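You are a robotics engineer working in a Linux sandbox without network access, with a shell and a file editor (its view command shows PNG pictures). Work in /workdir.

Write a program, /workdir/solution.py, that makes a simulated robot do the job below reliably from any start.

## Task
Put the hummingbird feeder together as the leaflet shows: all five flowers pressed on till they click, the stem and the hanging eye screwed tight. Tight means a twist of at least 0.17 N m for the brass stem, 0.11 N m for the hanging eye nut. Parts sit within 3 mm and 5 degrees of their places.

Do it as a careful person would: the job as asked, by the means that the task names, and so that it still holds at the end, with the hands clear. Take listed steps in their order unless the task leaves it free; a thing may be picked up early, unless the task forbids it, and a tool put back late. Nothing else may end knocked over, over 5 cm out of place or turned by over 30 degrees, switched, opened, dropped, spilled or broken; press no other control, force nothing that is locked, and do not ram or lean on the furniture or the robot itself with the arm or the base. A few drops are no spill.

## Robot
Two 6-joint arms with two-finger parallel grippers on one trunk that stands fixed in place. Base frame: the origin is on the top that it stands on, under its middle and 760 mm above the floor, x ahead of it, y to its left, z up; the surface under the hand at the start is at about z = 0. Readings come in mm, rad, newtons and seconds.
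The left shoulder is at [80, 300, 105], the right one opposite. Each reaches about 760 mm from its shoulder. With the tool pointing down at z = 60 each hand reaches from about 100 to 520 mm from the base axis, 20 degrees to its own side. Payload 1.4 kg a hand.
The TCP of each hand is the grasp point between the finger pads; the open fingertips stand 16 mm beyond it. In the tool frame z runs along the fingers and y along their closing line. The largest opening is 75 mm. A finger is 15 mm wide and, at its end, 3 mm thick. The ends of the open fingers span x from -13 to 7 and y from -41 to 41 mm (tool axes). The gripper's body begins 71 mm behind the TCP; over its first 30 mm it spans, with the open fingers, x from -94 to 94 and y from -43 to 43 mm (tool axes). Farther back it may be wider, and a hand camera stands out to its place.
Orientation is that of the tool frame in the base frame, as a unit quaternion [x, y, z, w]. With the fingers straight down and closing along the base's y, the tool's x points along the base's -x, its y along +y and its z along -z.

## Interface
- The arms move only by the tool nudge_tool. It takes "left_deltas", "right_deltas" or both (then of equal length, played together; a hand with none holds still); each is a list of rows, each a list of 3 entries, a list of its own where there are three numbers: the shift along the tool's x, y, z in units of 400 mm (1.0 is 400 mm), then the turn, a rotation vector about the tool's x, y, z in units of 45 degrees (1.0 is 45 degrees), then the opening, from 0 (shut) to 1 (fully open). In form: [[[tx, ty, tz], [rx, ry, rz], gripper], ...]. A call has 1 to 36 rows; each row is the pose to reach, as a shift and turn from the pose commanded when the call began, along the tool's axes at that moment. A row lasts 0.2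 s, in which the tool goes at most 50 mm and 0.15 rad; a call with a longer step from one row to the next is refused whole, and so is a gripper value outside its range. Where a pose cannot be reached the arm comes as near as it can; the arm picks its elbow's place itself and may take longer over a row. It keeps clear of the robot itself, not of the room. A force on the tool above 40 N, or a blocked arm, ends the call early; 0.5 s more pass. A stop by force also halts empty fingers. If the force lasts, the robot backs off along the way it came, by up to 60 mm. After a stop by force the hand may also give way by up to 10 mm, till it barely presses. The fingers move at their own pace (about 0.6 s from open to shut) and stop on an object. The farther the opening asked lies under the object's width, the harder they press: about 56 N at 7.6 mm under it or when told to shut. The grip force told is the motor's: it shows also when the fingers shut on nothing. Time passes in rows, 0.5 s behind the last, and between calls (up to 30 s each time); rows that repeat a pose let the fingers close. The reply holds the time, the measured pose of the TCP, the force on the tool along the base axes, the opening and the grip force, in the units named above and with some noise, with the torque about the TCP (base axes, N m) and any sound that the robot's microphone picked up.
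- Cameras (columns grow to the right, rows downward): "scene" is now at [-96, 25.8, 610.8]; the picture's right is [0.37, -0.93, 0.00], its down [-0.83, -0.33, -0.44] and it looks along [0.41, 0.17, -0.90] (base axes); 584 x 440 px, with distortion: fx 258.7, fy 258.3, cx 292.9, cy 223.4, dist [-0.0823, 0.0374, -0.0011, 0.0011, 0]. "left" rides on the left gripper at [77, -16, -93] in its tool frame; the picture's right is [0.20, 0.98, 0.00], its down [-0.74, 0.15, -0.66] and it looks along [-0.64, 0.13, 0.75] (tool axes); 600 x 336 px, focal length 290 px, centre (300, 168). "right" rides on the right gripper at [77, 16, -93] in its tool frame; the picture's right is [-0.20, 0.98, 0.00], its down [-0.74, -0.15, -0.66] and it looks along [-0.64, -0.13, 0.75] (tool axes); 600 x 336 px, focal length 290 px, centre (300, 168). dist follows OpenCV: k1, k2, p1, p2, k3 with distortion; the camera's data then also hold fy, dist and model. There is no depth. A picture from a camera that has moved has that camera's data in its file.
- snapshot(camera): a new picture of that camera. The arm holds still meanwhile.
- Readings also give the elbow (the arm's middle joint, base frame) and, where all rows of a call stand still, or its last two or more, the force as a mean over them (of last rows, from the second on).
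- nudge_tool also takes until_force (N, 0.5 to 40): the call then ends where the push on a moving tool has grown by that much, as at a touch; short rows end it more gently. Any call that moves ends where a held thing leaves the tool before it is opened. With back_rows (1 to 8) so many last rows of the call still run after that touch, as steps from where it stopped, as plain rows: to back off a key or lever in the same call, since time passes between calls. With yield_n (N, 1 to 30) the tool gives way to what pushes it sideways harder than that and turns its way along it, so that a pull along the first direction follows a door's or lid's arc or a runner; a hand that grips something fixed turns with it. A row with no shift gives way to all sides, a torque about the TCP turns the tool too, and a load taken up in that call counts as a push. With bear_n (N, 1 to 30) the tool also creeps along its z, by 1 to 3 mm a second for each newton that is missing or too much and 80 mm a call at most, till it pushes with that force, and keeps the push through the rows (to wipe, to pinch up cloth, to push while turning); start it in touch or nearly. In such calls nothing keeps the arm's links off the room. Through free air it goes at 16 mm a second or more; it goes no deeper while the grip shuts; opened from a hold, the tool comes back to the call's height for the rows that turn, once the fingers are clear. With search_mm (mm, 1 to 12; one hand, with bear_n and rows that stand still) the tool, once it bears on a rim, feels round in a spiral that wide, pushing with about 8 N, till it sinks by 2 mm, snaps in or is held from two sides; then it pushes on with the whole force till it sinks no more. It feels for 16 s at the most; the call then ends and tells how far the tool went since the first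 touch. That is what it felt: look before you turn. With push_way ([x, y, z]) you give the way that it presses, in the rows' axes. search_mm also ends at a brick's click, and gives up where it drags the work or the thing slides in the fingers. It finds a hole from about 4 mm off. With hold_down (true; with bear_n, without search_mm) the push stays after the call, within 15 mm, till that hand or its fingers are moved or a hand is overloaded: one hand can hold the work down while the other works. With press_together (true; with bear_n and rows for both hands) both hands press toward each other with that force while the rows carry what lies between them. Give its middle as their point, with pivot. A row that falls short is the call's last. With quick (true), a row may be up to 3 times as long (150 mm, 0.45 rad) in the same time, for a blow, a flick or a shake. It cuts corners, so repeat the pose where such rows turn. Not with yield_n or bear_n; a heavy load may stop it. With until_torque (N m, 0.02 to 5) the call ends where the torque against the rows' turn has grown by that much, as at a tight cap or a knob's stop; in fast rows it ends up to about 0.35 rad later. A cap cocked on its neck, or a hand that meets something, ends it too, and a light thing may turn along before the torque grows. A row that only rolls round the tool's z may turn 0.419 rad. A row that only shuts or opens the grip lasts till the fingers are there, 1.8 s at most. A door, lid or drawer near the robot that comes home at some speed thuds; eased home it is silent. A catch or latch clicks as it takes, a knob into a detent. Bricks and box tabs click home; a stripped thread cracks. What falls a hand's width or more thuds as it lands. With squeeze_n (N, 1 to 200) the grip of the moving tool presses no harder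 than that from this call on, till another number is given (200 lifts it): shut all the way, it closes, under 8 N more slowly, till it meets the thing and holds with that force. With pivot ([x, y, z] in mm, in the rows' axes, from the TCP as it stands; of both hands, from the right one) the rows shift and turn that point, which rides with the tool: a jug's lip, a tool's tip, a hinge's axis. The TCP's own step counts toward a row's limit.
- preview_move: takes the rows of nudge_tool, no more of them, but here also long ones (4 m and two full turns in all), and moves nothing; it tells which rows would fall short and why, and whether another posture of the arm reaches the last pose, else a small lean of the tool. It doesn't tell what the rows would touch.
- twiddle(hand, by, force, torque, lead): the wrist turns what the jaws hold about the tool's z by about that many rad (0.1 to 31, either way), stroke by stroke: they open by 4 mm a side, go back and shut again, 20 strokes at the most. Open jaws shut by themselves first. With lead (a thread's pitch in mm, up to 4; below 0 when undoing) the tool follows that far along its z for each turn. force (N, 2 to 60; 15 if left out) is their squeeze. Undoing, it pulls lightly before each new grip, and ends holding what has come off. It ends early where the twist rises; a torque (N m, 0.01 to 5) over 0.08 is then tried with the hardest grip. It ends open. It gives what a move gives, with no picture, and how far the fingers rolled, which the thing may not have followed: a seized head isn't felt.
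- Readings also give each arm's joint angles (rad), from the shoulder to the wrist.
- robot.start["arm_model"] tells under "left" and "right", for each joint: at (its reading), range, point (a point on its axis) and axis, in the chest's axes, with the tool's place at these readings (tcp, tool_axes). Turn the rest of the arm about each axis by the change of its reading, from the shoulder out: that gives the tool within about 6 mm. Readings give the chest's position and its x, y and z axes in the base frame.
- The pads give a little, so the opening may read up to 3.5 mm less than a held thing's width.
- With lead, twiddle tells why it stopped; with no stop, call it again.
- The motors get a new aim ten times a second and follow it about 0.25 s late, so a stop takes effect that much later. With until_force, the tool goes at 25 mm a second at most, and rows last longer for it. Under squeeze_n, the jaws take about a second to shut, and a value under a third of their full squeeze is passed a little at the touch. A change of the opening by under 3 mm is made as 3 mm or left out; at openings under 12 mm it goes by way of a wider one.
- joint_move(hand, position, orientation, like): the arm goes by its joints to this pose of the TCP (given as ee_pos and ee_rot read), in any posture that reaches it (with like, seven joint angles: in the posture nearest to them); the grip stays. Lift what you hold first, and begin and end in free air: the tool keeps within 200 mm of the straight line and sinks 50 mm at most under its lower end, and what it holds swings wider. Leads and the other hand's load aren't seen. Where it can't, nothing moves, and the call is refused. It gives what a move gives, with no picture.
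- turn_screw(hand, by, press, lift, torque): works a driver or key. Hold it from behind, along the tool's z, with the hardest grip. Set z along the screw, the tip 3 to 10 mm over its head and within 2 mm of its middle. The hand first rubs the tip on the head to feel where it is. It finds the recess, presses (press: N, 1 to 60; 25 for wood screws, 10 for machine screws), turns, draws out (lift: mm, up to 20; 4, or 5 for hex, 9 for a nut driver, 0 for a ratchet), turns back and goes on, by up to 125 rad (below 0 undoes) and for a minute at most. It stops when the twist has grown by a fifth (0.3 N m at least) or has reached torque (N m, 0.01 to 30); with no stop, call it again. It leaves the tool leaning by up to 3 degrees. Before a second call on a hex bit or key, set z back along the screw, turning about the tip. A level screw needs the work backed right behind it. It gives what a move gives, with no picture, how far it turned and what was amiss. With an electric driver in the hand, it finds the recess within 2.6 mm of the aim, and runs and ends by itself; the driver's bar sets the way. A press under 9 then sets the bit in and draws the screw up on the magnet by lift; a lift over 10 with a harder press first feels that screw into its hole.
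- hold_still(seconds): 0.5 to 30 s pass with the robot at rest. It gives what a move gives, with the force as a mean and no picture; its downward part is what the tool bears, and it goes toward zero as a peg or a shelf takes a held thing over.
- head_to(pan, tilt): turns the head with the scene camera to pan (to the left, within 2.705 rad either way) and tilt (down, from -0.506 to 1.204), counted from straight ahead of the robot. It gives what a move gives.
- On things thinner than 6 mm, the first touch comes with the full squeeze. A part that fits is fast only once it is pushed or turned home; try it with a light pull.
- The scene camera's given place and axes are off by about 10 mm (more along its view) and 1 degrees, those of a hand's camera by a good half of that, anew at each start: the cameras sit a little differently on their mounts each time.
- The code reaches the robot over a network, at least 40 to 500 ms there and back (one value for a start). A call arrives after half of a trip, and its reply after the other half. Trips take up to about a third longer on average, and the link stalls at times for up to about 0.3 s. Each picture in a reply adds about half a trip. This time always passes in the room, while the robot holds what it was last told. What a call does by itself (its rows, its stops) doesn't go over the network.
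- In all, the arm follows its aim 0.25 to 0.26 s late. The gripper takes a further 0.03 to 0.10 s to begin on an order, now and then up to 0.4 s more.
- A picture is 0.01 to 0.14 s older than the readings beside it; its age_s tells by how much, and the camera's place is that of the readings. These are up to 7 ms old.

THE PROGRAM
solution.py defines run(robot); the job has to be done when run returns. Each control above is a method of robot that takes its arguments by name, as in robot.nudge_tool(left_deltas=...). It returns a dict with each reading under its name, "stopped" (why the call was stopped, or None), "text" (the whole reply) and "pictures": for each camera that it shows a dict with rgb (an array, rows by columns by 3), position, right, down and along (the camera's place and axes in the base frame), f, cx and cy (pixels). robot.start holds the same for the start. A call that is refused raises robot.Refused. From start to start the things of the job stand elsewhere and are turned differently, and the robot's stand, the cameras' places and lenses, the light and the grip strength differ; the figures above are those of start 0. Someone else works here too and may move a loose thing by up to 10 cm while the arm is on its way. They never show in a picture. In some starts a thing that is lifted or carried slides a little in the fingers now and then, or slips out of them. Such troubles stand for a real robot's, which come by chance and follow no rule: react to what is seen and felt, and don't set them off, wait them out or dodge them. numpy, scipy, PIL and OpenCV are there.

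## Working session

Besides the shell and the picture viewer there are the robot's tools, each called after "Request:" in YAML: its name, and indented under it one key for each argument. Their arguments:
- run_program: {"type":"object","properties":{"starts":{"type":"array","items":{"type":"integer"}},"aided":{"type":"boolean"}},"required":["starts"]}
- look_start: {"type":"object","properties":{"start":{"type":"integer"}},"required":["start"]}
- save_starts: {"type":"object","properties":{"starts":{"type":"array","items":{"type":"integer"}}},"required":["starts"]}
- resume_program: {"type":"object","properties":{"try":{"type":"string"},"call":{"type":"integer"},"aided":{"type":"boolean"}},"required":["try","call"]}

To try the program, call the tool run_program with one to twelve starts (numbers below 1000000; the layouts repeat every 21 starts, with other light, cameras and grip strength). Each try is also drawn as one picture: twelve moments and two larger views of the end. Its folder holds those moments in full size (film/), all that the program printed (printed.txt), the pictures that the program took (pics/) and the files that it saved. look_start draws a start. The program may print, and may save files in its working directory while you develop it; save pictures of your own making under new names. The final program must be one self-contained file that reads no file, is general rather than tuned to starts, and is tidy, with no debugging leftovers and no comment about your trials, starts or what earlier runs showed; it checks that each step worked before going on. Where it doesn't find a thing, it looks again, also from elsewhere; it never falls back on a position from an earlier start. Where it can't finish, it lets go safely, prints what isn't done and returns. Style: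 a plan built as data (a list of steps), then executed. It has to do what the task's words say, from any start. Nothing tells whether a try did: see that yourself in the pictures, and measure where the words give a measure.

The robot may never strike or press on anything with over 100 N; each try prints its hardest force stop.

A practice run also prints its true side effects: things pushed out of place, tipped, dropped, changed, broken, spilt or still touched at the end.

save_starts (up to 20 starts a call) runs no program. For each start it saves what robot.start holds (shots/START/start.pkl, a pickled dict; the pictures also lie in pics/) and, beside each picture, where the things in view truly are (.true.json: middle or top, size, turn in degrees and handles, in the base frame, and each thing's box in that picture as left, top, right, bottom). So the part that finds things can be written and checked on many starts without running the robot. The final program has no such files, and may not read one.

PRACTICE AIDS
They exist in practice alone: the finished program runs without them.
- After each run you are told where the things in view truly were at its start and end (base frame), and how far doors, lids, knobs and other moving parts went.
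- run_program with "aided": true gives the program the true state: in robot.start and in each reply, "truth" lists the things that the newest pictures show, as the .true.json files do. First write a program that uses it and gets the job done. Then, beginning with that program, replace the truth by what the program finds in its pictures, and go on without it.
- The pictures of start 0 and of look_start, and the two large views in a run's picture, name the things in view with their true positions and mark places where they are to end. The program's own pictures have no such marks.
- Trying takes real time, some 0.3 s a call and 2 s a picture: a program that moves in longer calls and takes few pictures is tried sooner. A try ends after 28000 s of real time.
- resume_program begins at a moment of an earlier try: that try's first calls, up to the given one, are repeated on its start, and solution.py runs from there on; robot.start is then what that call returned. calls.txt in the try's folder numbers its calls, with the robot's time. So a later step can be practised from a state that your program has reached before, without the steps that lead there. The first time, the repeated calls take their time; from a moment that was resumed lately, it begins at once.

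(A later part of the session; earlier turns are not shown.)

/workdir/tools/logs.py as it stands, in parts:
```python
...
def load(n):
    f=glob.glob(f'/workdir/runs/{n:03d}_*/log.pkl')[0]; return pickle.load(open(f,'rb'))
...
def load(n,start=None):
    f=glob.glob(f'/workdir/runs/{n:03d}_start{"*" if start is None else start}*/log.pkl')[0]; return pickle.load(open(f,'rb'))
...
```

```bash
cd /workdir; cat tools/harness.py tools/devrun.py tools/show.py tools/logs.py tools/obs.py /tmp/l.py; ls tools runs runs/030* 
```

```text
"""dev harness: logging robot + loader of the concatenated sources"""
import sys,glob,pickle,types,time,traceback,numpy as np
np.set_printoptions(suppress=True,linewidth=200,precision=2)
def source(upto='z'):
    return ''.join(open(f).read() for f in sorted(glob.glob('/workdir/src/[a-z]_*.py')) if f.split('/')[-1][0]<=upto)
def build():
    m=types.ModuleType('feeder'); sys.modules['feeder']=m
    for f in sorted(glob.glob('/workdir/src/[a-z]_*.py')): exec(compile(open(f).read(),f,'exec'),m.__dict__)
    return m
KEYS=('time:','left_','right_','chest','head pan','left joints allow','right joints allow','truth')
def extra(r): return ' | '.join(l for l in r['text'].split('\n') if l.strip() and not l.startswith(KEYS))[:500]
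class Logged:
    def __init__(s,robot): s._r=robot; s.start=robot.start; s.Refused=robot.Refused; s.log=[]; s.n=0; s.last=robot.start
    def __getstate__(s): return {'n':s.n}
    def __getattr__(s,name):
        if name.startswith('_'): raise AttributeError(name)
        def call(**kw):
            s.n+=1
            r=getattr(s._r,name)(**kw); s.last=r
            s.log.append(dict(n=s.n,name=name,kw=kw,r={k:v for k,v in r.items() if k!='pictures'})); return r
        return call
def dump(name,obj): pickle.dump(obj,open(name,'wb'))
def get(run,name,start='*'): return pickle.load(open(glob.glob(f'/workdir/runs/{run:03d}_start{start}/{name}')[0],'rb'))
"""runs the sources with logging; solution.py in development only imports this"""
import sys; sys.path.insert(0,'/workdir/tools')
from harness import *
F=build(); globals().update({k:v for k,v in F.__dict__.items() if not k.startswith('__')})
class D: views=[]; R=None; job=None; t0=0; stack=[]; out=None
def log(*a):
    print(f'[{D.R.n}]',*a,file=D.out,flush=True)
def tr(v,*names):
    return ' '.join(f"{t['name'].split()[-1]}{[int(a) for a in t['centre']]}t{t['tilt']}y{t['yaw']:.0f}" for n in names for t in (getattr(v,'truth',None) or []) if t['name'].endswith('port' if n=='flower' else n))
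def wrapm(cls,name,after=None,before=None):
    f=getattr(cls,name)
    def g(self,*a,**k):
        D.stack.append(name); pre=before(self,*a,**k) if before else None
        try: r=f(self,*a,**k)
        except Trouble as e:
            if not getattr(e,'seen',0): e.seen=1; log('TROUBLE',e,'in','>'.join(D.stack),'|',extra(D.R.last)); print(D.R.n,'>'.join(D.stack))
            raise
        finally: D.stack.pop()
        if after: after(self,r,pre,*a,**k)
        return r
    setattr(cls,name,g); return g
def onlook(arm,v,pre):
    v.truth=D.R.last.get('truth'); v.n=D.R.n; v.tag='>'.join(D.stack); v.fits=[]; v.error=arm.error.copy(); D.views.append(v)
wrapm(Arm,'look',onlook)
_fit=F.fit
def fit2(view,shape,t,*a,**k):
    r=_fit(view,shape,t,*a,**k)
    if 'survey' not in D.stack or 'sight_feeder' in D.stack:
        name=next((n for n,s in SHAPES.items() if s is shape),'feeder')
        view.fits.append(dict(name=name,shape=shape if name=='feeder' else None,t=t,a=a,k=k,pose=r.pose,support=r.support,why=D.stack[-1]))
        log('  fit',D.stack[-1],name,'s%.2f'%r.support,r.pose[:3,3].round(1),'lean %.1f yaw %.0f'%(lean_of(r.pose),bearing(r.pose[:3,0])),'marks',''.join(s[0]+str(i) for s,i in r.marks),'|',tr(view,'basin' if name=='feeder' else name) if name!='flower' else '')
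    return r
F.fit=fit2
def onsend(arm,r,pre,rows,**k):
    e=extra(arm.reply)
    if e and ('heard' in e.lower() or 'sound' in e.lower() or arm.reply['stopped']): log('   text',e[:200])
wrapm(Arm,'send',onsend)
def onhome(arm,r,pre,goal): log('  home miss',(arm.where()-goal)[:3,3],'bias',(r-goal)[:2,3],'calls',D.R.n-pre)
wrapm(Arm,'home_in',onhome,lambda s,g:D.R.n)
def things(j): return '; '.join(f'{t.kind}{t.pose[:3,3].round().astype(int).tolist()}l{lean_of(t.pose):.0f}' for t in j.loose)
wrapm(Job,'survey',lambda j,r,p,k:log('survey',things(j),'err',j.arm.error))
def onpick(j,r,p,thing,tool): log('picked',thing.kind,'az %.0f'%wrap(azimuth_of(tool)-j.arm.outward(tool[:3,3])),'w',j.arm.width(),'grip',j.held.grip().round(1))
wrapm(Job,'pick',onpick)
wrapm(Job,'sight_held',lambda j,r,p,v:log('  held grip',j.held.grip().round(1),'axis',j.held.pose[:3,2].round(3)))
def onlower(j,r,p,step,az,off):
    log('lower',step.kind,r,'height %.1f (entry %.1f rest %.1f)'%(j.height(),step.entry,step.rest),'off',off[:2],'F',j.arm.reply['left_ft_force'])
    if D.probe:
        v=j.arm.look(); keep=j.held.pose.copy(),[t.pose.copy() for t in j.feeder]
        try:
            j.sight_held(v); j.sight_feeder(v,j.seat(step,step.entry)); d=spin(UP,-az)@((v.tool()@j.held.pose)[:3,3]-carry(j.feeder[0].pose,j.seat(step,step.rest)))
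            log('SEATED' if r else 'MISSED',step.kind,d)
        except Trouble: pass
        j.held.pose=keep[0]
        for t,p in zip(j.feeder,keep[1]): t.pose=p
D.probe=True
wrapm(Job,'lower',onlower)
wrapm(Job,'regrip',lambda j,r,p,th,tool:log('  regrip w',j.arm.width(),'miss',(j.arm.where()-tool)[:3,3].round(1),'before: twist %.2f az %.0f'%p),lambda j,th,tool:(j.arm.twist(),wrap(azimuth_of(j.arm.where())-j.arm.outward(th.grip()))))
_tw=Arm.twist
def tw(arm):
    r=_tw(arm)
    if D.stack and D.stack[-1]=='tighten': log('  twist %.2f'%r,'M',arm.reply['left_moment'][2],'az %.1f'%azimuth_of(arm.where()))
    return r
Arm.twist=tw
wrapm(Job,'tighten',lambda j,r,p,*a:log('tighten',r))
for n in ('travel','look_at','put_down','stand_up','fetch','align','align_cover','set_on','take_hold','inspect','sight_feeder','free_hand','let_go','find_feeder','close_on'): wrapm(Job,n)
wrapm(Job,'upending',lambda j,r,p,t:log('upending',None if r is None else (r[1],r[0][:3,2])))
for n in ('clip','screw'):
    old=getattr(Job,n); new=wrapm(Job,n,lambda j,r,p,th,st:log('fast',th.kind,'push',j.arm.push,'F',j.arm.reply['left_ft_force']))
    for s in PLAN:
        if s.finish is old: s.finish=new
def ondo(j,r,p,step,number):
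    log('DONE',step.text,'t',j.arm.reply['time'],'real %.0f'%(time.time()-D.t0),tr(D.views[-1],step.kind,'basin'))
    dump(f'job{number+1}.ck',(j,D.R.n))
wrapm(Job,'do',ondo)
def save_all():
    for v in D.views:
        for k in ('ratio','tint','channels','mask','solid','hidden'): v.__dict__.pop(k,None)
    dump('views.pkl',D.views); dump('log.pkl',D.R.log)
def run(robot,resume=None):
    D.R=Logged(robot); D.t0=time.time(); D.out=open('dev.txt','w')
    try:
        if resume is None: F.run(D.R)
        else:
            job,D.R.n=get(resume[0],f'job{resume[2]}.ck',resume[1]); job.arm.robot=D.R
            for number,step in list(enumerate(PLAN))[resume[2]:]:
                if not attempt(job,step,number): print('not done',step.text); break
    finally: save_all(); print('real %.0f s'%(time.time()-D.t0))
import sys; sys.path.insert(0,'/workdir/tools')
from harness import *
from logs import *
F=build(); globals().update({k:v for k,v in F.__dict__.items() if not k.startswith('__')})
def zoom(v,items,size=300,pad=8,edges=True,text='',k=None):
    """items: (shape,pose[,screens])"""
    if not hasattr(v,'ratio'): v.develop()
    c=v.camera(); P=[];E=[np.zeros((0,2))]
    for it in items:
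        for col,pts,n in outline(v,c,it[0],it[1],*it[2:]):
            p=c.project(pts); P.append(p)
            if len(p): e,g=colour_edges(v,col,p,n,2); E.append(e[g])
    P=np.concatenate(P)
    if not len(P): P=np.array([[0,0],[599,335.]])
    lo=np.maximum(P.min(0)-pad,0).astype(int); hi=np.minimum(P.max(0)+pad,[599,335]).astype(int)
    k=k or size/(hi-lo+1).max()
    im=cv2.resize(bright(v.rgb,0.6,1.2)[lo[1]:hi[1]+1,lo[0]:hi[0]+1],None,fx=k,fy=k,interpolation=cv2.INTER_CUBIC)
    for pts,col in ((P,(0,255,255)),)+(((np.concatenate(E),(0,0,255)),) if edges else ()):
        for p in pts: cv2.circle(im,tuple(int(a) for a in (p-lo+.5)*k),1,col,-1)
    im=im[::-1,::-1].copy(); cv2.putText(im,text,(3,14),0,.45,(0,0,0),2);cv2.putText(im,text,(3,14),0,.45,(255,255,255),1); return im
def fitshape(f): return f['shape'] or SHAPES[f['name']]
def byn(V,n): return next(v for v in V if v.n==n)
def showfits(v,sel=None,**k):
    v.arm.error=np.r_[v.error,0,0][:14]
    return zoom(v,[(fitshape(f),f['pose'],f['k'].get('screens',())) for f in v.fits if sel is None or sel(f)],text=f"{v.n} "+' '.join('%.2f'%f['support'] for f in v.fits),**k)
import pickle,glob,numpy as np,cv2
np.set_printoptions(suppress=True,linewidth=200)
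def load(n):
    f=glob.glob(f'/workdir/runs/{n:03d}_*/log.pkl')[0]; return pickle.load(open(f,'rb'))
def snaps(L):
    out=[];last=L[0]['r']
    for e in L:
        if 'left_ee_pos' in e['r']: last=e['r']
        if e['name']=='snapshot':
            h=e['kw']['camera']; out.append(dict(h=h,tag=e['tag'],pic=e['r']['pictures'][h],truth=e['r'].get('truth'),r=last))
    return out
def bright(im,g=0.65,k=1.15): return np.clip(255*k*(im/255.)**g,0,255).astype(np.uint8)
def grid(ims,cols):
    h=max(i.shape[0] for i in ims); w=max(i.shape[1] for i in ims)
    ims=[cv2.copyMakeBorder(i,0,h-i.shape[0],0,w-i.shape[1],0) for i in ims]
    while len(ims)%cols: ims.append(np.zeros_like(ims[0]))
    return np.vstack([np.hstack(ims[i:i+cols]) for i in range(0,len(ims),cols)])
def save(f,im): cv2.imwrite('/workdir/view/'+f,im[:,:,::-1])
def load(n,start=None):
    f=glob.glob(f'/workdir/runs/{n:03d}_start{"*" if start is None else start}*/log.pkl')[0]; return pickle.load(open(f,'rb'))
def scatter(x,y,s=None,title='',ylim=None,size=(300,220)):
    im=np.full((size[1],size[0],3),255,np.uint8); x=np.array(x,float); y=np.array(y,float); lo,hi=ylim or (y.min(),y.max())
    X=30+(x-x.min())/(np.ptp(x)+1e-9)*(size[0]-40); f=lambda y:size[1]-20-(y-lo)/(hi-lo+1e-9)*(size[1]-40)
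    cv2.line(im,(25,int(f(0))),(size[0],int(f(0))),(180,180,180))
    for i in range(len(x)): cv2.circle(im,(int(X[i]),int(f(y[i]))),2 if s is None else int(s[i]),(0,0,200),1)
    for t,p in ((title,(60,12)),('%.2f'%hi,(0,24)),('%.2f'%lo,(0,size[1]-20)),('%.2f'%x.min(),(20,size[1]-4)),('%.2f'%x.max(),(size[0]-40,size[1]-4))): cv2.putText(im,t,p,0,.4,(0,0,0))
    return im
"""landmark sightings with truth from aided runs"""
import sys; sys.path.insert(0,'/workdir/tools')
from show import *
def strip(v):
    for k in ('ratio','tint','channels','mask','solid','hidden'): v.__dict__.pop(k,None)
def collect(run,start):
    V=get(run,'views.pkl',start); err=V[-1].error; out=[]; shift=None
    for v in V:
        v.arm.error=err; v.develop(); c=v.camera(); rows=[]
        for t in v.truth or []:
            held=v.width<60
            if t['name'].endswith('port') and t['tilt']==0 and t['foot_top_z'][0] in (0,4,40):
                P=np.r_[t['centre'][:2],t['foot_top_z'][0]+EYE_Z]
                for e in flower_eyes(v,P[2]+1):
                    if np.linalg.norm((e-P)[:2])<14: rows.append(('eye',P,c.project(e)))
            if t['name']=='feeder cover' and t['tilt']==0 and t['foot_top_z'][0] in (0,28):
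                P=np.r_[t['centre'][:2],t['foot_top_z'][0]+SPIGOT_Z]
                for e in dark_dots(v,P[2]+1)[0]:
                    for k in range(5):
                        Q=P+51*heading(t['yaw']+90+72*k)
                        if np.linalg.norm((e-Q)[:2])<10: rows.append(('dot',Q,c.project(e)))
        strip(v)
        out.append(dict(n=v.n,tag=v.tag,q=v.q,read=v.read,width=v.width,rows=rows))
    return V[0].arm,err,out
if __name__=='__main__':
    for a in sys.argv[1:]:
        run,start=map(int,a.split(':')); r=collect(run,start); r[0].robot=None; dump(f'/tmp/obs{run}_{start}.pkl',r); print(a,len(r[2]),sum(len(o['rows']) for o in r[2]))
import sys; sys.path.insert(0,'/workdir/tools')
from harness import *
run,start,a,b=map(int,sys.argv[1:5])
for e in get(run,'log.pkl',start):
    if a<=e['n']<=b:
        r=e['r']; kw={k:v for k,v in e['kw'].items() if k!='left_deltas'}; rows=e['kw'].get('left_deltas')
        print(e['n'],e['name'][:5],kw or '',(len(rows),(np.array(rows[-1][0])*400).round(1),round(rows[-1][2]*75,1)) if rows else '',*( (r['time'],r['left_ee_pos'],'F',r['left_ft_force'],'w',r['left_opening'],r['left_grip_force']) if 'left_ee_pos' in r else ()),extra(r)[:100])
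runs:
002_start1
004_start7
005_start7
006_start7
007_start12
007_start7
008_start7
009_start7
010_start7
011_start7
012_start10
012_start11
012_start12
012_start7
013_start7
014_start7
015_start7
016_start7
017_start7
018_start7
019_start7
020_start7
021_start7
022_start7
023_start7
024_start7
025_start7
026_start7
027_start1
027_start2
027_start4
028_start0
028_start14
028_start16
028_start17
028_start19
028_start9
029_start7
030_start2
030_start7
031_start7
032_start7

runs/030_start2:
calls.txt
dev.txt
film
film.png
job1.ck
log.pkl
pics
printed.txt
solution.py
views.pkl

runs/030_start7:
calls.txt
dev.txt
film
film.png
job1.ck
job10.ck
job2.ck
job3.ck
job4.ck
job5.ck
job6.ck
job7.ck
job8.ck
job9.ck
log.pkl
pics
printed.txt
solution.py
views.pkl

tools:
__pycache__
ba1.py
ba2.py
ba3.py
ba4.py
ba5.py
ba6.py
dev.py
devrun.py
exp.py
feat.py
fing.py
fing2.py
harness.py
kin.py
logs.py
mont.py
obs.py
overview.py
pickviews.py
seated.py
shapefit.py
show.py
tfind.py
```

View /workdir/start0/pics/000_scene.png

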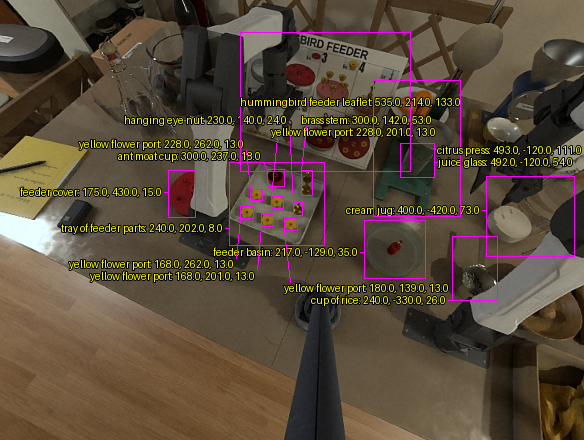

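View /workdir/runs/030_start7/film.png

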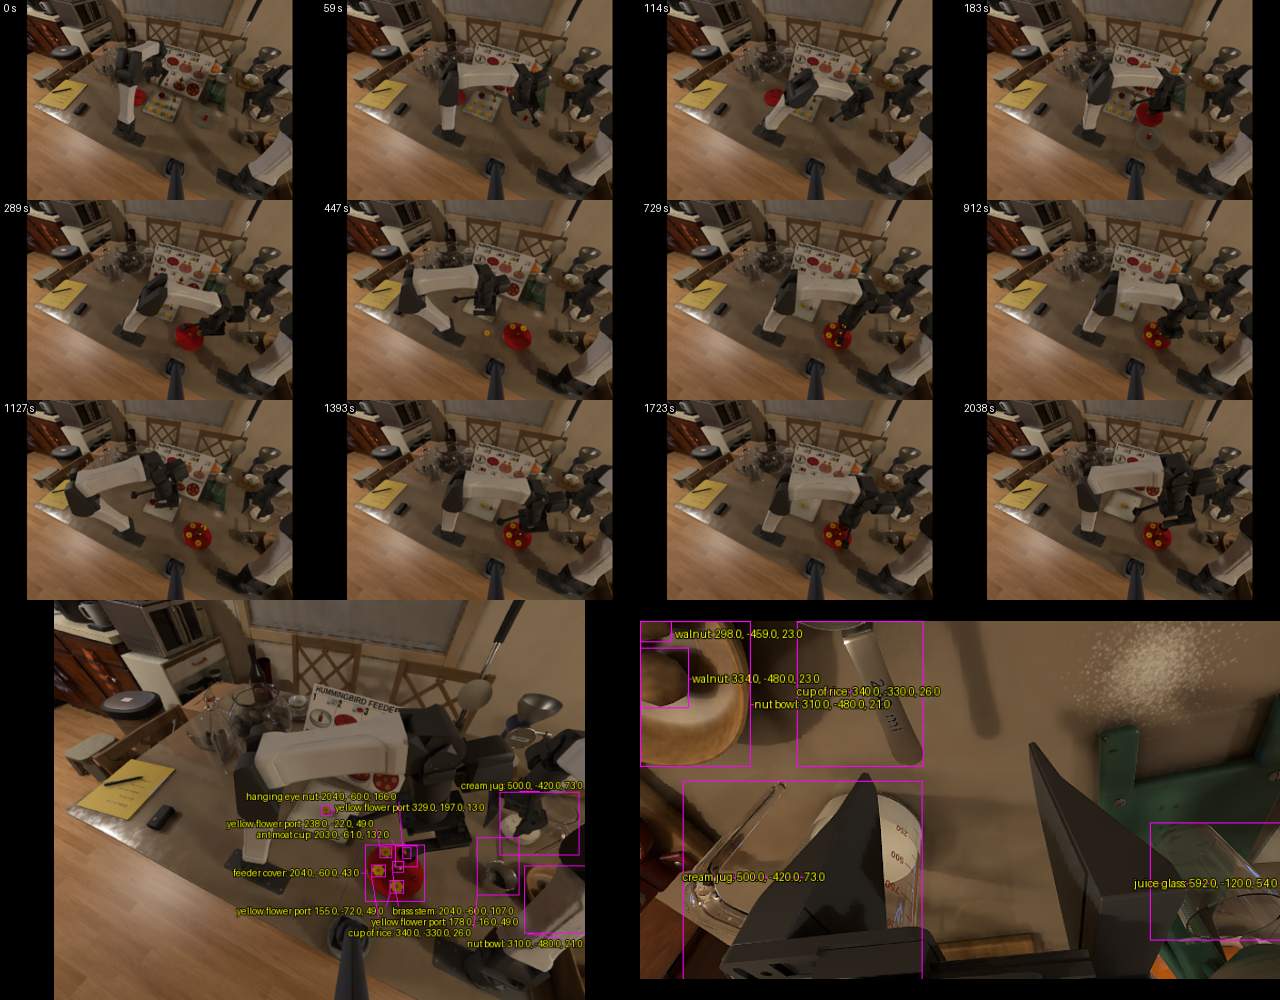

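```bash
cd /workdir; grep -v "  fit" runs/030_start7/dev.txt | cut -c1-200 | head -150
```

```text
[33] survey flower[329, 267, 4]l0; flower[269, 206, 4]l0; flower[269, 267, 4]l0; cup[402, 243, 4]l0; nut[332, 145, 4]l0; flower[270, 144, 4]l0; flower[330, 206, 4]l0; stem[403, 147, 4]l0; cover[322, 4
[40] picked basin az 5 w 23.2 grip [-1.5 -0.   7.3]
[48] DONE stand the basin within reach t 130.0 real 135 basin[184, -21, 35]t0y-111 basin[184, -21, 35]t0y-111
[55] picked cover az -32 w 27.4 grip [0.  0.  8.1]
[58]   held grip [-1.  -0.1  7.2] axis [-0.2  -0.01 -0.98]
[61]   held grip [-1.  -0.   7.2] axis [-0.2  -0.01 -0.98]
[65]   home miss [ 1.17 -0.49 -1.47] bias [-0.31  0.64] calls 4
[68] lower cover False height 62.7 (entry 69.0 rest 28.0) off [0. 0.] F [0.0, 1.2, 23.2]
[69]   held grip [-1.  -0.   7.1] axis [-0.21 -0.   -0.98]
[69] MISSED cover [-0.13 -1.78 34.46]
[73]   held grip [-1.  -0.1  7.1] axis [-0.21 -0.   -0.98]
[76]   held grip [ 0.1 -0.1 11.2] axis [-0.2  -0.   -0.98]
[78]   home miss [-0.28 -0.09  1.58] bias [ 0.14 -0.48] calls 2
[81] lower cover False height 62.0 (entry 69.0 rest 28.0) off [0. 0.] F [0.4, 0.8, 20.9]
[82]   held grip [ 0.3 -0.2 10. ] axis [-0.28 -0.01 -0.96]
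[82] MISSED cover [-1.9  -0.12 34.42]
[86]   held grip [ 0.3 -0.1 10.1] axis [-0.28 -0.01 -0.96]
[89]   held grip [ 0.7 -0.1 10.1] axis [-0.27 -0.01 -0.96]
[93]   home miss [ 0.43 -0.39  1.56] bias [-0.48  0.15] calls 4
[96] lower cover False height 61.5 (entry 69.0 rest 28.0) off [ 0.59 -1.49] F [-1.2, 3.3, 21.1]
[97]   held grip [ 0.6 -0.   8.7] axis [-0.4  -0.   -0.92]
[97] MISSED cover [ 0.19 -0.89 34.25]
[101]   held grip [ 0.9 -0.1  8.7] axis [-0.4  -0.   -0.92]
[104]   held grip [ 0.3 -0.1  8.7] axis [-0.41 -0.   -0.91]
[108]   home miss [-0.3  -0.94  0.52] bias [0.01 0.15] calls 4
[111] lower cover True height 30.4 (entry 69.0 rest 28.0) off [-0.59  1.49] F [0.4, -1.2, 5.9]
[112]   held grip [-0.4 -0.1  7.8] axis [-0.38  0.02 -0.92]
[112] SEATED cover [-3.16  1.8   3.11]
[117] DONE lay the cover on the basin t 263.4 real 325 cover[184, -21, 43]t0y-152 basin[184, -20, 35]t0y-111
[124] picked flower az 8 w 31.2 grip [1.1 0.  8.8]
[126]   held grip [1.3 0.2 7.6] axis [-0.16  0.   -0.99]
[128]   held grip [1.8 0.1 7. ] axis [-0.16  0.   -0.99]
[130]   home miss [ 0.3  -0.08  1.09] bias [0.08 0.47] calls 2
[133] lower flower True height 41.9 (entry 48.5 rest 41.0) off [0. 0.] F [-1.1, 1.3, 4.3]
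[134]   held grip [1.5 0.1 7.3] axis [-0.16  0.   -0.99]
[134] SEATED flower [0.53 0.6  0.49]
[138]    text heard: snap
[138] fast flower push 20 F [0.2, 0.5, 19.4]
[143] DONE press flower 1 on till it clicks t 305.6 real 396 port[268, 262, 13]t0y0 port[268, 201, 13]t0y0 port[268, 140, 13]t0y0 port[208, -65, 49]t0y-69 port[328, 201, 13]t0y0 basin[184, -20, 35]t0y
[150] picked flower az 25 w 31.2 grip [-1.9  0.   6.7]
[152]   held grip [-1.7  0.1  5.3] axis [-0.15  0.02 -0.99]
[154]   held grip [-1.5  0.1  5.1] axis [-0.15  0.02 -0.99]
[158]   home miss [ 0.05 -0.54  2.16] bias [-0.74  1.14] calls 4
[161] lower flower True height 42.7 (entry 48.5 rest 41.0) off [0. 0.] F [0.5, -2.1, 4.8]
[162]   held grip [-1.3  0.1  4.7] axis [-0.14  0.02 -0.99]
[162] SEATED flower [-1.55 -0.33  2.19]
[165]    text heard: snap
[165] fast flower push 16 F [-1.0, -0.1, 16.9]
[170] DONE press flower 2 on till it clicks t 349.1 real 471 port[268, 262, 13]t0y0 port[233, -11, 49]t0y-69 port[268, 140, 13]t0y0 port[207, -65, 49]t0y-69 port[328, 201, 13]t0y0 basin[184, -20, 35]t
[177] picked flower az 10 w 31.2 grip [-0.9  0.   7.9]
[179]   held grip [0.1 0.  6.2] axis [-0.15  0.   -0.99]
[181]   held grip [0.1 0.  6.1] axis [-0.15  0.   -0.99]
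[185]   home miss [ 0.55 -0.34  0.68] bias [-1.66  0.66] calls 4
[188] lower flower True height 42.6 (entry 48.5 rest 41.0) off [0. 0.] F [1.0, 0.4, 5.5]
[189]   held grip [0.1 0.  6.2] axis [-0.15  0.01 -0.99]
[189] SEATED flower [-1.2   0.23  1.69]
[192]    text heard: snap
[192] fast flower push 16 F [1.2, -0.5, 15.3]
[194]    text heard: pop, thud
[201] TROUBLE the flower is not seen in its place in do>inspect | taken
[291] TROUBLE the feeder is not found in survey | taken
[323] survey flower[270, 144, 4]l0; cup[403, 243, 4]l0; nut[333, 144, 4]l0; stem[404, 147, 4]l0; flower[160, 105, 4]l0 err [-0.28  0.52 -0.77  1.05 -2.52  2.26  0.86 -0.99  3.27  0.41 -0.2  -0.06]
[325] DONE press flower 3 on till it clicks t 630.4 real 784 port[158, 100, 9]t0y177 port[235, -22, 49]t0y-31 port[268, 140, 13]t0y0 port[247, -80, 49]t0y-31 port[328, 201, 13]t0y0 basin[201, -59, 35]
[332] picked flower az -23 w 31.2 grip [-0.2  0.   8.2]
[334]   held grip [0.8 0.1 5.7] axis [-0.15  0.02 -0.99]
[336]   held grip [0.9 0.1 5.7] axis [-0.15  0.02 -0.99]
[339]   home miss [-0.38 -0.1  -0.06] bias [-0.27  0.45] calls 3
[342] lower flower True height 43.1 (entry 48.5 rest 41.0) off [0. 0.] F [0.7, -0.9, 6.0]
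[343]   held grip [0.9 0.1 5.7] axis [-0.15  0.02 -0.99]
[343] SEATED flower [-1.29 -0.53  2.26]
[346]    text heard: snap
[346] fast flower push 16 F [-0.5, 3.4, 14.8]
[351] DONE press flower 4 on till it clicks t 669.5 real 850 port[158, 100, 9]t0y177 port[236, -21, 49]t0y-30 port[176, -16, 49]t0y-8 port[250, -80, 49]t0y-30 port[328, 201, 13]t0y0 basin[203, -60, 35
[358] picked flower az 0 w 31.2 grip [-0.8 -0.   8. ]
[360]   held grip [-1.5  0.2  9.2] axis [-0.15  0.02 -0.99]
[362]   held grip [-1.2  0.1  8.7] axis [-0.15  0.02 -0.99]
[366]   home miss [ 0.86  0.46 -3.27] bias [-0.54  0.34] calls 4
[369] lower flower True height 41.9 (entry 48.5 rest 41.0) off [0. 0.] F [1.7, -2.1, 6.0]
[370]   held grip [-1.3  0.1  8.8] axis [-0.14  0.03 -0.99]
[370] SEATED flower [-0.64 -0.52  1.28]
[373]    text heard: snap
[373] fast flower push 16 F [0.1, 0.1, 18.1]
[378] DONE press flower 5 on till it clicks t 710.6 real 923 port[154, -71, 49]t0y172 port[237, -21, 49]t0y-30 port[177, -16, 49]t0y-8 port[250, -79, 49]t0y-30 port[328, 201, 13]t0y0 basin[203, -60, 3
[385] picked stem az -0 w 20.5 grip [-0.3  0.   8.9]
[387]   held grip [-0.5  0.   7.1] axis [-0.19 -0.   -0.98]
[389]   home miss [ 0.04 -0.35 -0.54] bias [-0.43  0.38] calls 2
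[392] lower stem True height 65.2 (entry 69.0 rest 65.0) off [0. 0.] F [0.3, 0.7, 0.5]
[393]   held grip [-0.1 -0.   6.7] axis [-0.17  0.   -0.98]
[393] SEATED stem [-0.05 -0.39  0.61]
[399]   regrip w 20.5 miss [ 1.7 -0.1  4.3] before: twist 0.06 az -80
[405]   regrip w 20.5 miss [ 1.  -0.4  3.1] before: twist 0.05 az -80
[411]   regrip w 20.5 miss [ 1.1 -0.5  4.6] before: twist 0.04 az -80
[417]   regrip w 20.5 miss [ 1.2 -0.3  4.2] before: twist 0.06 az -80
[423]   regrip w 20.5 miss [ 1.8 -0.4  3.3] before: twist 0.07 az -80
[429]   regrip w 20.5 miss [ 1.2 -0.7  3.7] before: twist 0.09 az -80
[435]   regrip w 20.5 miss [ 1.6 -0.4  3.1] before: twist 0.07 az -80
[441]   regrip w 20.5 miss [ 1.2 -0.7  4.2] before: twist 0.06 az -80
[447]   regrip w 20.5 miss [ 1.8 -0.2  3.2] before: twist 0.03 az -80
[453]   regrip w 20.1 miss [ 1.1 -0.8  4.1] before: twist 0.07 az -80
[459]   regrip w 20.5 miss [ 1.3 -0.6  3.9] before: twist 0.06 az -80
[465]   regrip w 20.9 miss [ 1.3 -0.3  3.8] before: twist 0.02 az -80
[471]   regrip w 20.5 miss [ 1.2 -0.5  4.3] before: twist 0.07 az -80
[473]    text stopped in row 25 (left hand): the torque grew by the amount asked; the commanded pose is now the measured one
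[477]   regrip w 20.5 miss [ 0.4 -0.6 -0.7] before: twist -0.01 az -38
[480]   twist 0.32 M 0.31 az 11.1
[481]   twist 0.45 M 0.46 az 8.6
[482] tighten True
[482] fast stem push 14 F [-2.7, 3.8, 9.5]
[487] DONE screw the brass stem tight t 1074.5 real 1920 stem[204, -60, 107]t0y0 basin[204, -60, 35]t0y-57
[489] TROUBLE the cup is not where it was in do>set_on>fetch>pick | taken
[579] TROUBLE the cup is not found in survey | taken
[638] survey nut[334, 143, 0]l0; cup[326, 275, 4]l0 err [-0.28  0.52 -0.77  1.05 -2.52  2.26  0.86 -0.99  3.27  0.41 -0.2  -0.06]
[645] picked cup az 5 w 46.0 grip [-4.3  0.   7.7]
[647]   held grip [-3.9 -0.3  6.6] axis [-0.31  0.   -0.95]
[651]   home miss [-1.02 -0.16 -2.35] bias [ 0.5  -0.94] calls 4
[654] lower cup True height 118.1 (entry 156.0 rest 117.5) off [0. 0.] F [1.6, -5.6, 5.7]
[655]   held grip [-3.8 -0.2  6.3] axis [-0.31  0.01 -0.95]
[655] SEATED cup [-1.93 -0.02  0.74]
[660] DONE slide the ant moat cup onto the stem t 1396.7 real 2341 cup[205, -59, 132]t0y-158 basin[204, -60, 35]t0y-57
[665] TROUBLE the fingers do not get down beside the nut in do>set_on>fetch>pick | 
[753] TROUBLE the nut is not found in survey | taken
[785] survey nut[334, 141, 4]l0 err [-0.28  0.52 -0.77  1.05 -2.52  2.26  0.86 -0.99  3.27  0.41 -0.2  -0.06]
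[792] picked nut az 32 w 23.2 grip [ 1.8 -0.   9.1]
[794]   held grip [2.3 0.1 8. ] axis [-0.31 -0.01 -0.95]
[796]   held grip [2.4 0.1 8. ] axis [-0.32 -0.01 -0.95]
[800]   home miss [ 0.78 -0.01 -1.09] bias [0.1  0.28] calls 4
[803] lower nut True height 151.7 (entry 156.0 rest 152.0) off [0. 0.] F [-0.2, 2.3, -0.1]
[804]   held grip [2.5 0.2 7.9] axis [-0.33 -0.01 -0.95]
[804] SEATED nut [ 1.    0.17 -0.69]
[810]   regrip w 22.8 miss [ 0.  -1.3  2.6] before: twist 0.02 az -60
[816]   regrip w 22.4 miss [ 0.2 -1.2  2.9] before: twist 0.03 az -60
[822]   regrip w 22.8 miss [-0.5 -1.3  2.5] before: twist 0.06 az -60
[828]   regrip w 23.2 miss [ 0.1 -1.5  2.6] before: twist 0.08 az -60
[834]   regrip w 22.4 miss [-0.1 -1.5  2.2] before: twist 0.06 az -60
[840]   regrip w 22.8 miss [-0.1 -1.2  3.1] before: twist 0.03 az -60
[846]   regrip w 23.2 miss [-0.2 -1.6  3. ] before: twist 0.05 az -60
[852]   regrip w 22.4 miss [-0.4 -1.7  2.7] before: twist 0.04 az -60
[858]   regrip w 22.8 miss [ 0.2 -1.8  2.5] before: twist 0.05 az -60
[864]   regrip w 23.2 miss [-1.1 -1.4  2.6] before: twist 0.05 az -60
[870]   regrip w 22.4 miss [-0.5 -1.9  2.9] before: twist 0.03 az -60
[876]   regrip w 22.8 miss [-0.2 -1.7  3.2] before: twist 0.05 az -60
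[882]   regrip w 23.2 miss [-0.3 -1.9  1.9] before: twist 0.07 az -60
[888]   regrip w 22.8 miss [-1.2 -1.4  2.5] before: twist 0.05 az -60
[894]   regrip w 22.8 miss [-0.3 -1.6  2.1] before: twist 0.10 az -59
[900]   regrip w 23.2 miss [-0.8 -1.7  2.4] before: twist 0.05 az -60
[906]   regrip w 22.8 miss [-0.9 -1.7  2.1] before: twist 0.05 az -60
[912]   regrip w 22.8 miss [-0.9 -1.8  2.4] before: twist 0.10 az -60
[914]    text stopped in row 5 (left hand): the torque grew by the amount asked; the commanded pose is now the measured one
[918]   regrip w 22.4 miss [-0.2 -1.6 -0.5] before: twist -0.04 az 41
[921]   twist 0.16 M 0.12 az -9.4
```

```bash
cd /workdir; grep -v "  fit" runs/030_start7/dev.txt | cut -c1-200 | tail -22; grep "fit inspect" runs/030_start7/dev.txt | cut -c1-120; python3 - <<'E'
import json,glob
for s in range(21):
    fs=glob.glob(f'/workdir/shots/{s}/pics/*scene.true.json')+glob.glob(f'/workdir/shots/{s}/*scene.true.json')
    if not fs: continue
    T=json.load(open(fs[0])); T=T if isinstance(T,list) else T.get('things',T)
    tray=[t for t in T if 'tray' in t['name']]
    P=[t['centre'][:2] for t in T if any(k in t['name'] for k in('port','stem','nut','moat')) and 'bowl' not in t['name'] and 'walnut' not in t['name']]
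    import numpy as np
    P=np.array(P); b=[t['centre'][:2] for t in T if 'basin' in t['name']]; c=[t['centre'][:2] for t in T if 'cover' in t['name']]
    print(s,[(t['centre'][:2],t.get('yaw')) for t in tray],len(P),(P.min(0)+P.max(0))/2,'basin',b,'cover',c)
E
```

```text
[852]   regrip w 22.4 miss [-0.4 -1.7  2.7] before: twist 0.04 az -60
[858]   regrip w 22.8 miss [ 0.2 -1.8  2.5] before: twist 0.05 az -60
[864]   regrip w 23.2 miss [-1.1 -1.4  2.6] before: twist 0.05 az -60
[870]   regrip w 22.4 miss [-0.5 -1.9  2.9] before: twist 0.03 az -60
[876]   regrip w 22.8 miss [-0.2 -1.7  3.2] before: twist 0.05 az -60
[882]   regrip w 23.2 miss [-0.3 -1.9  1.9] before: twist 0.07 az -60
[888]   regrip w 22.8 miss [-1.2 -1.4  2.5] before: twist 0.05 az -60
[894]   regrip w 22.8 miss [-0.3 -1.6  2.1] before: twist 0.10 az -59
[900]   regrip w 23.2 miss [-0.8 -1.7  2.4] before: twist 0.05 az -60
[906]   regrip w 22.8 miss [-0.9 -1.7  2.1] before: twist 0.05 az -60
[912]   regrip w 22.8 miss [-0.9 -1.8  2.4] before: twist 0.10 az -60
[914]    text stopped in row 5 (left hand): the torque grew by the amount asked; the commanded pose is now the measured one
[918]   regrip w 22.4 miss [-0.2 -1.6 -0.5] before: twist -0.04 az 41
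[921]   twist 0.16 M 0.12 az -9.4
[922]   twist 0.24 M 0.2 az -11.9
[923]   twist 0.25 M 0.2 az -14.8
[924]   twist 0.31 M 0.3 az -17.5
[925]   twist 0.30 M 0.26 az -20.5
[926]   twist 0.32 M 0.26 az -23.2
[927] tighten True
[927] fast nut push 14 F [-0.2, 4.7, 9.5]
[932] DONE screw the hanging eye tight t 2037.7 real 3479 nut[204, -60, 166]t0y-43 walnut[298, -459, 23]t0y-150 walnut[334, -480, 23]t0y90 walnut[298, -501, 23]t0y-30 basin[204, -60, 35]t0y-57
[48]   fit inspect basin s0.74 [186.  -19.5   0. ] lean 0.0 yaw -20 marks  | basin[184, -21, 35]t0y-111
[117]   fit inspect cover s0.60 [184.  -16.9  31.1] lean 0.0 yaw -62 marks d2d1d3d0d4 | cover[184, -21, 43]t0y-152
[143]   fit inspect flower s0.94 [208.  -61.1  45.4] lean 0.0 yaw -68 marks e0 | 
[170]   fit inspect flower s0.87 [236.   -5.9  43.3] lean 0.0 yaw -69 marks e0 | 
[325]   fit inspect flower s0.89 [238.1 -17.   43.4] lean 0.0 yaw -91 marks e0 | 
[351]   fit inspect flower s0.80 [178.8 -12.6  42.7] lean 0.0 yaw -8 marks e0 | 
[378]   fit inspect flower s0.86 [156.2 -66.8  45.2] lean 0.0 yaw -9 marks e0 | 
[487]   fit inspect stem s0.58 [205.6 -55.5  62.8] lean 0.0 yaw 7 marks  | stem[204, -60, 107]t0y0
[660]   fit inspect cup s0.85 [205.9 -55.  121.9] lean 0.0 yaw -68 marks  | cup[205, -59, 132]t0y-158
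[932]   fit inspect nut s0.73 [207.2 -54.4 150.6] lean 0.0 yaw -42 marks  | nut[204, -60, 166]t0y-43 walnut[298, -459, 2
0 [([240.0, 202.0], -90.0)] 8 [234.  200.5] basin [[217.0, -129.0]] cover [[175.0, 430.0]]
1 [([340.0, 202.0], -90.0)] 8 [336. 201.] basin [[271.0, -123.0]] cover [[327.0, 428.0]]
2 [([340.0, 202.0], -90.0)] 8 [334.5 195. ] basin [[336.0, -116.0]] cover [[293.0, 447.0]]
3 [([340.0, 202.0], -90.0)] 8 [334. 214.] basin [[332.0, -73.0]] cover [[325.0, 421.0]]
4 [([340.0, 202.0], -90.0)] 3 [396.5 205.5] basin [[320.0, -123.0]] cover [[297.0, 447.0]]
5 [([340.0, 202.0], -90.0)] 4 [ 450.  -206.5] basin [[315.0, -95.0]] cover [[324.0, 429.0]]
6 [([340.0, 202.0], -90.0)] 7 [334. 194.] basin [[331.0, -137.0]] cover [[317.0, 421.0]]
7 [([340.0, 202.0], -90.0)] 8 [334. 201.] basin [[344.0, -86.0]] cover [[321.0, 417.0]]
8 [([340.0, 202.0], -90.0)] 8 [336.5 207. ] basin [[278.0, -118.0]] cover [[319.0, 447.0]]
9 [([290.0, 202.0], -90.0)] 7 [284. 201.] basin [[263.0, -142.0]] cover [[284.0, 421.0]]
10 [([340.0, 202.0], -90.0)] 8 [334.  198.5] basin [[272.0, -150.0]] cover [[337.0, 411.0]]
11 [([240.0, 202.0], -90.0)] 8 [233.5 190.5] basin [[185.0, -134.0]] cover [[218.0, 435.0]]
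12 [([340.0, 202.0], -90.0)] 8 [334. 201.] basin [[308.0, -121.0]] cover [[309.0, 429.0]]
13 [([340.0, 202.0], -90.0)] 8 [337.  208.5] basin [[302.0, -139.0]] cover [[309.0, 410.0]]
14 [([340.0, 202.0], -90.0)] 8 [334.  192.5] basin [[265.0, -91.0]] cover [[300.0, 431.0]]
15 [([340.0, 202.0], -90.0)] 8 [337.5 190. ] basin [[293.0, -133.0]] cover [[316.0, 440.0]]
16 [([339.0, 182.0], -92.0)] 7 [334. 183.] basin [[325.0, -132.0]] cover [[316.0, 425.0]]
17 [([340.0, 202.0], -90.0)] 8 [337.5 199. ] basin [[331.0, -95.0]] cover [[282.0, 443.0]]
18 [([341.0, 197.0], -86.0)] 8 [336.5 193.5] basin [[273.0, -94.0]] cover [[313.0, 428.0]]
19 [([290.0, 202.0], -90.0)] 4 [ 341.5 -194. ] basin [[293.0, -99.0]] cover [[269.0, 411.0]]
20 [([290.0, 202.0], -90.0)] 7 [284. 201.] basin [[264.0, -117.0]] cover [[253.0, 433.0]]
```

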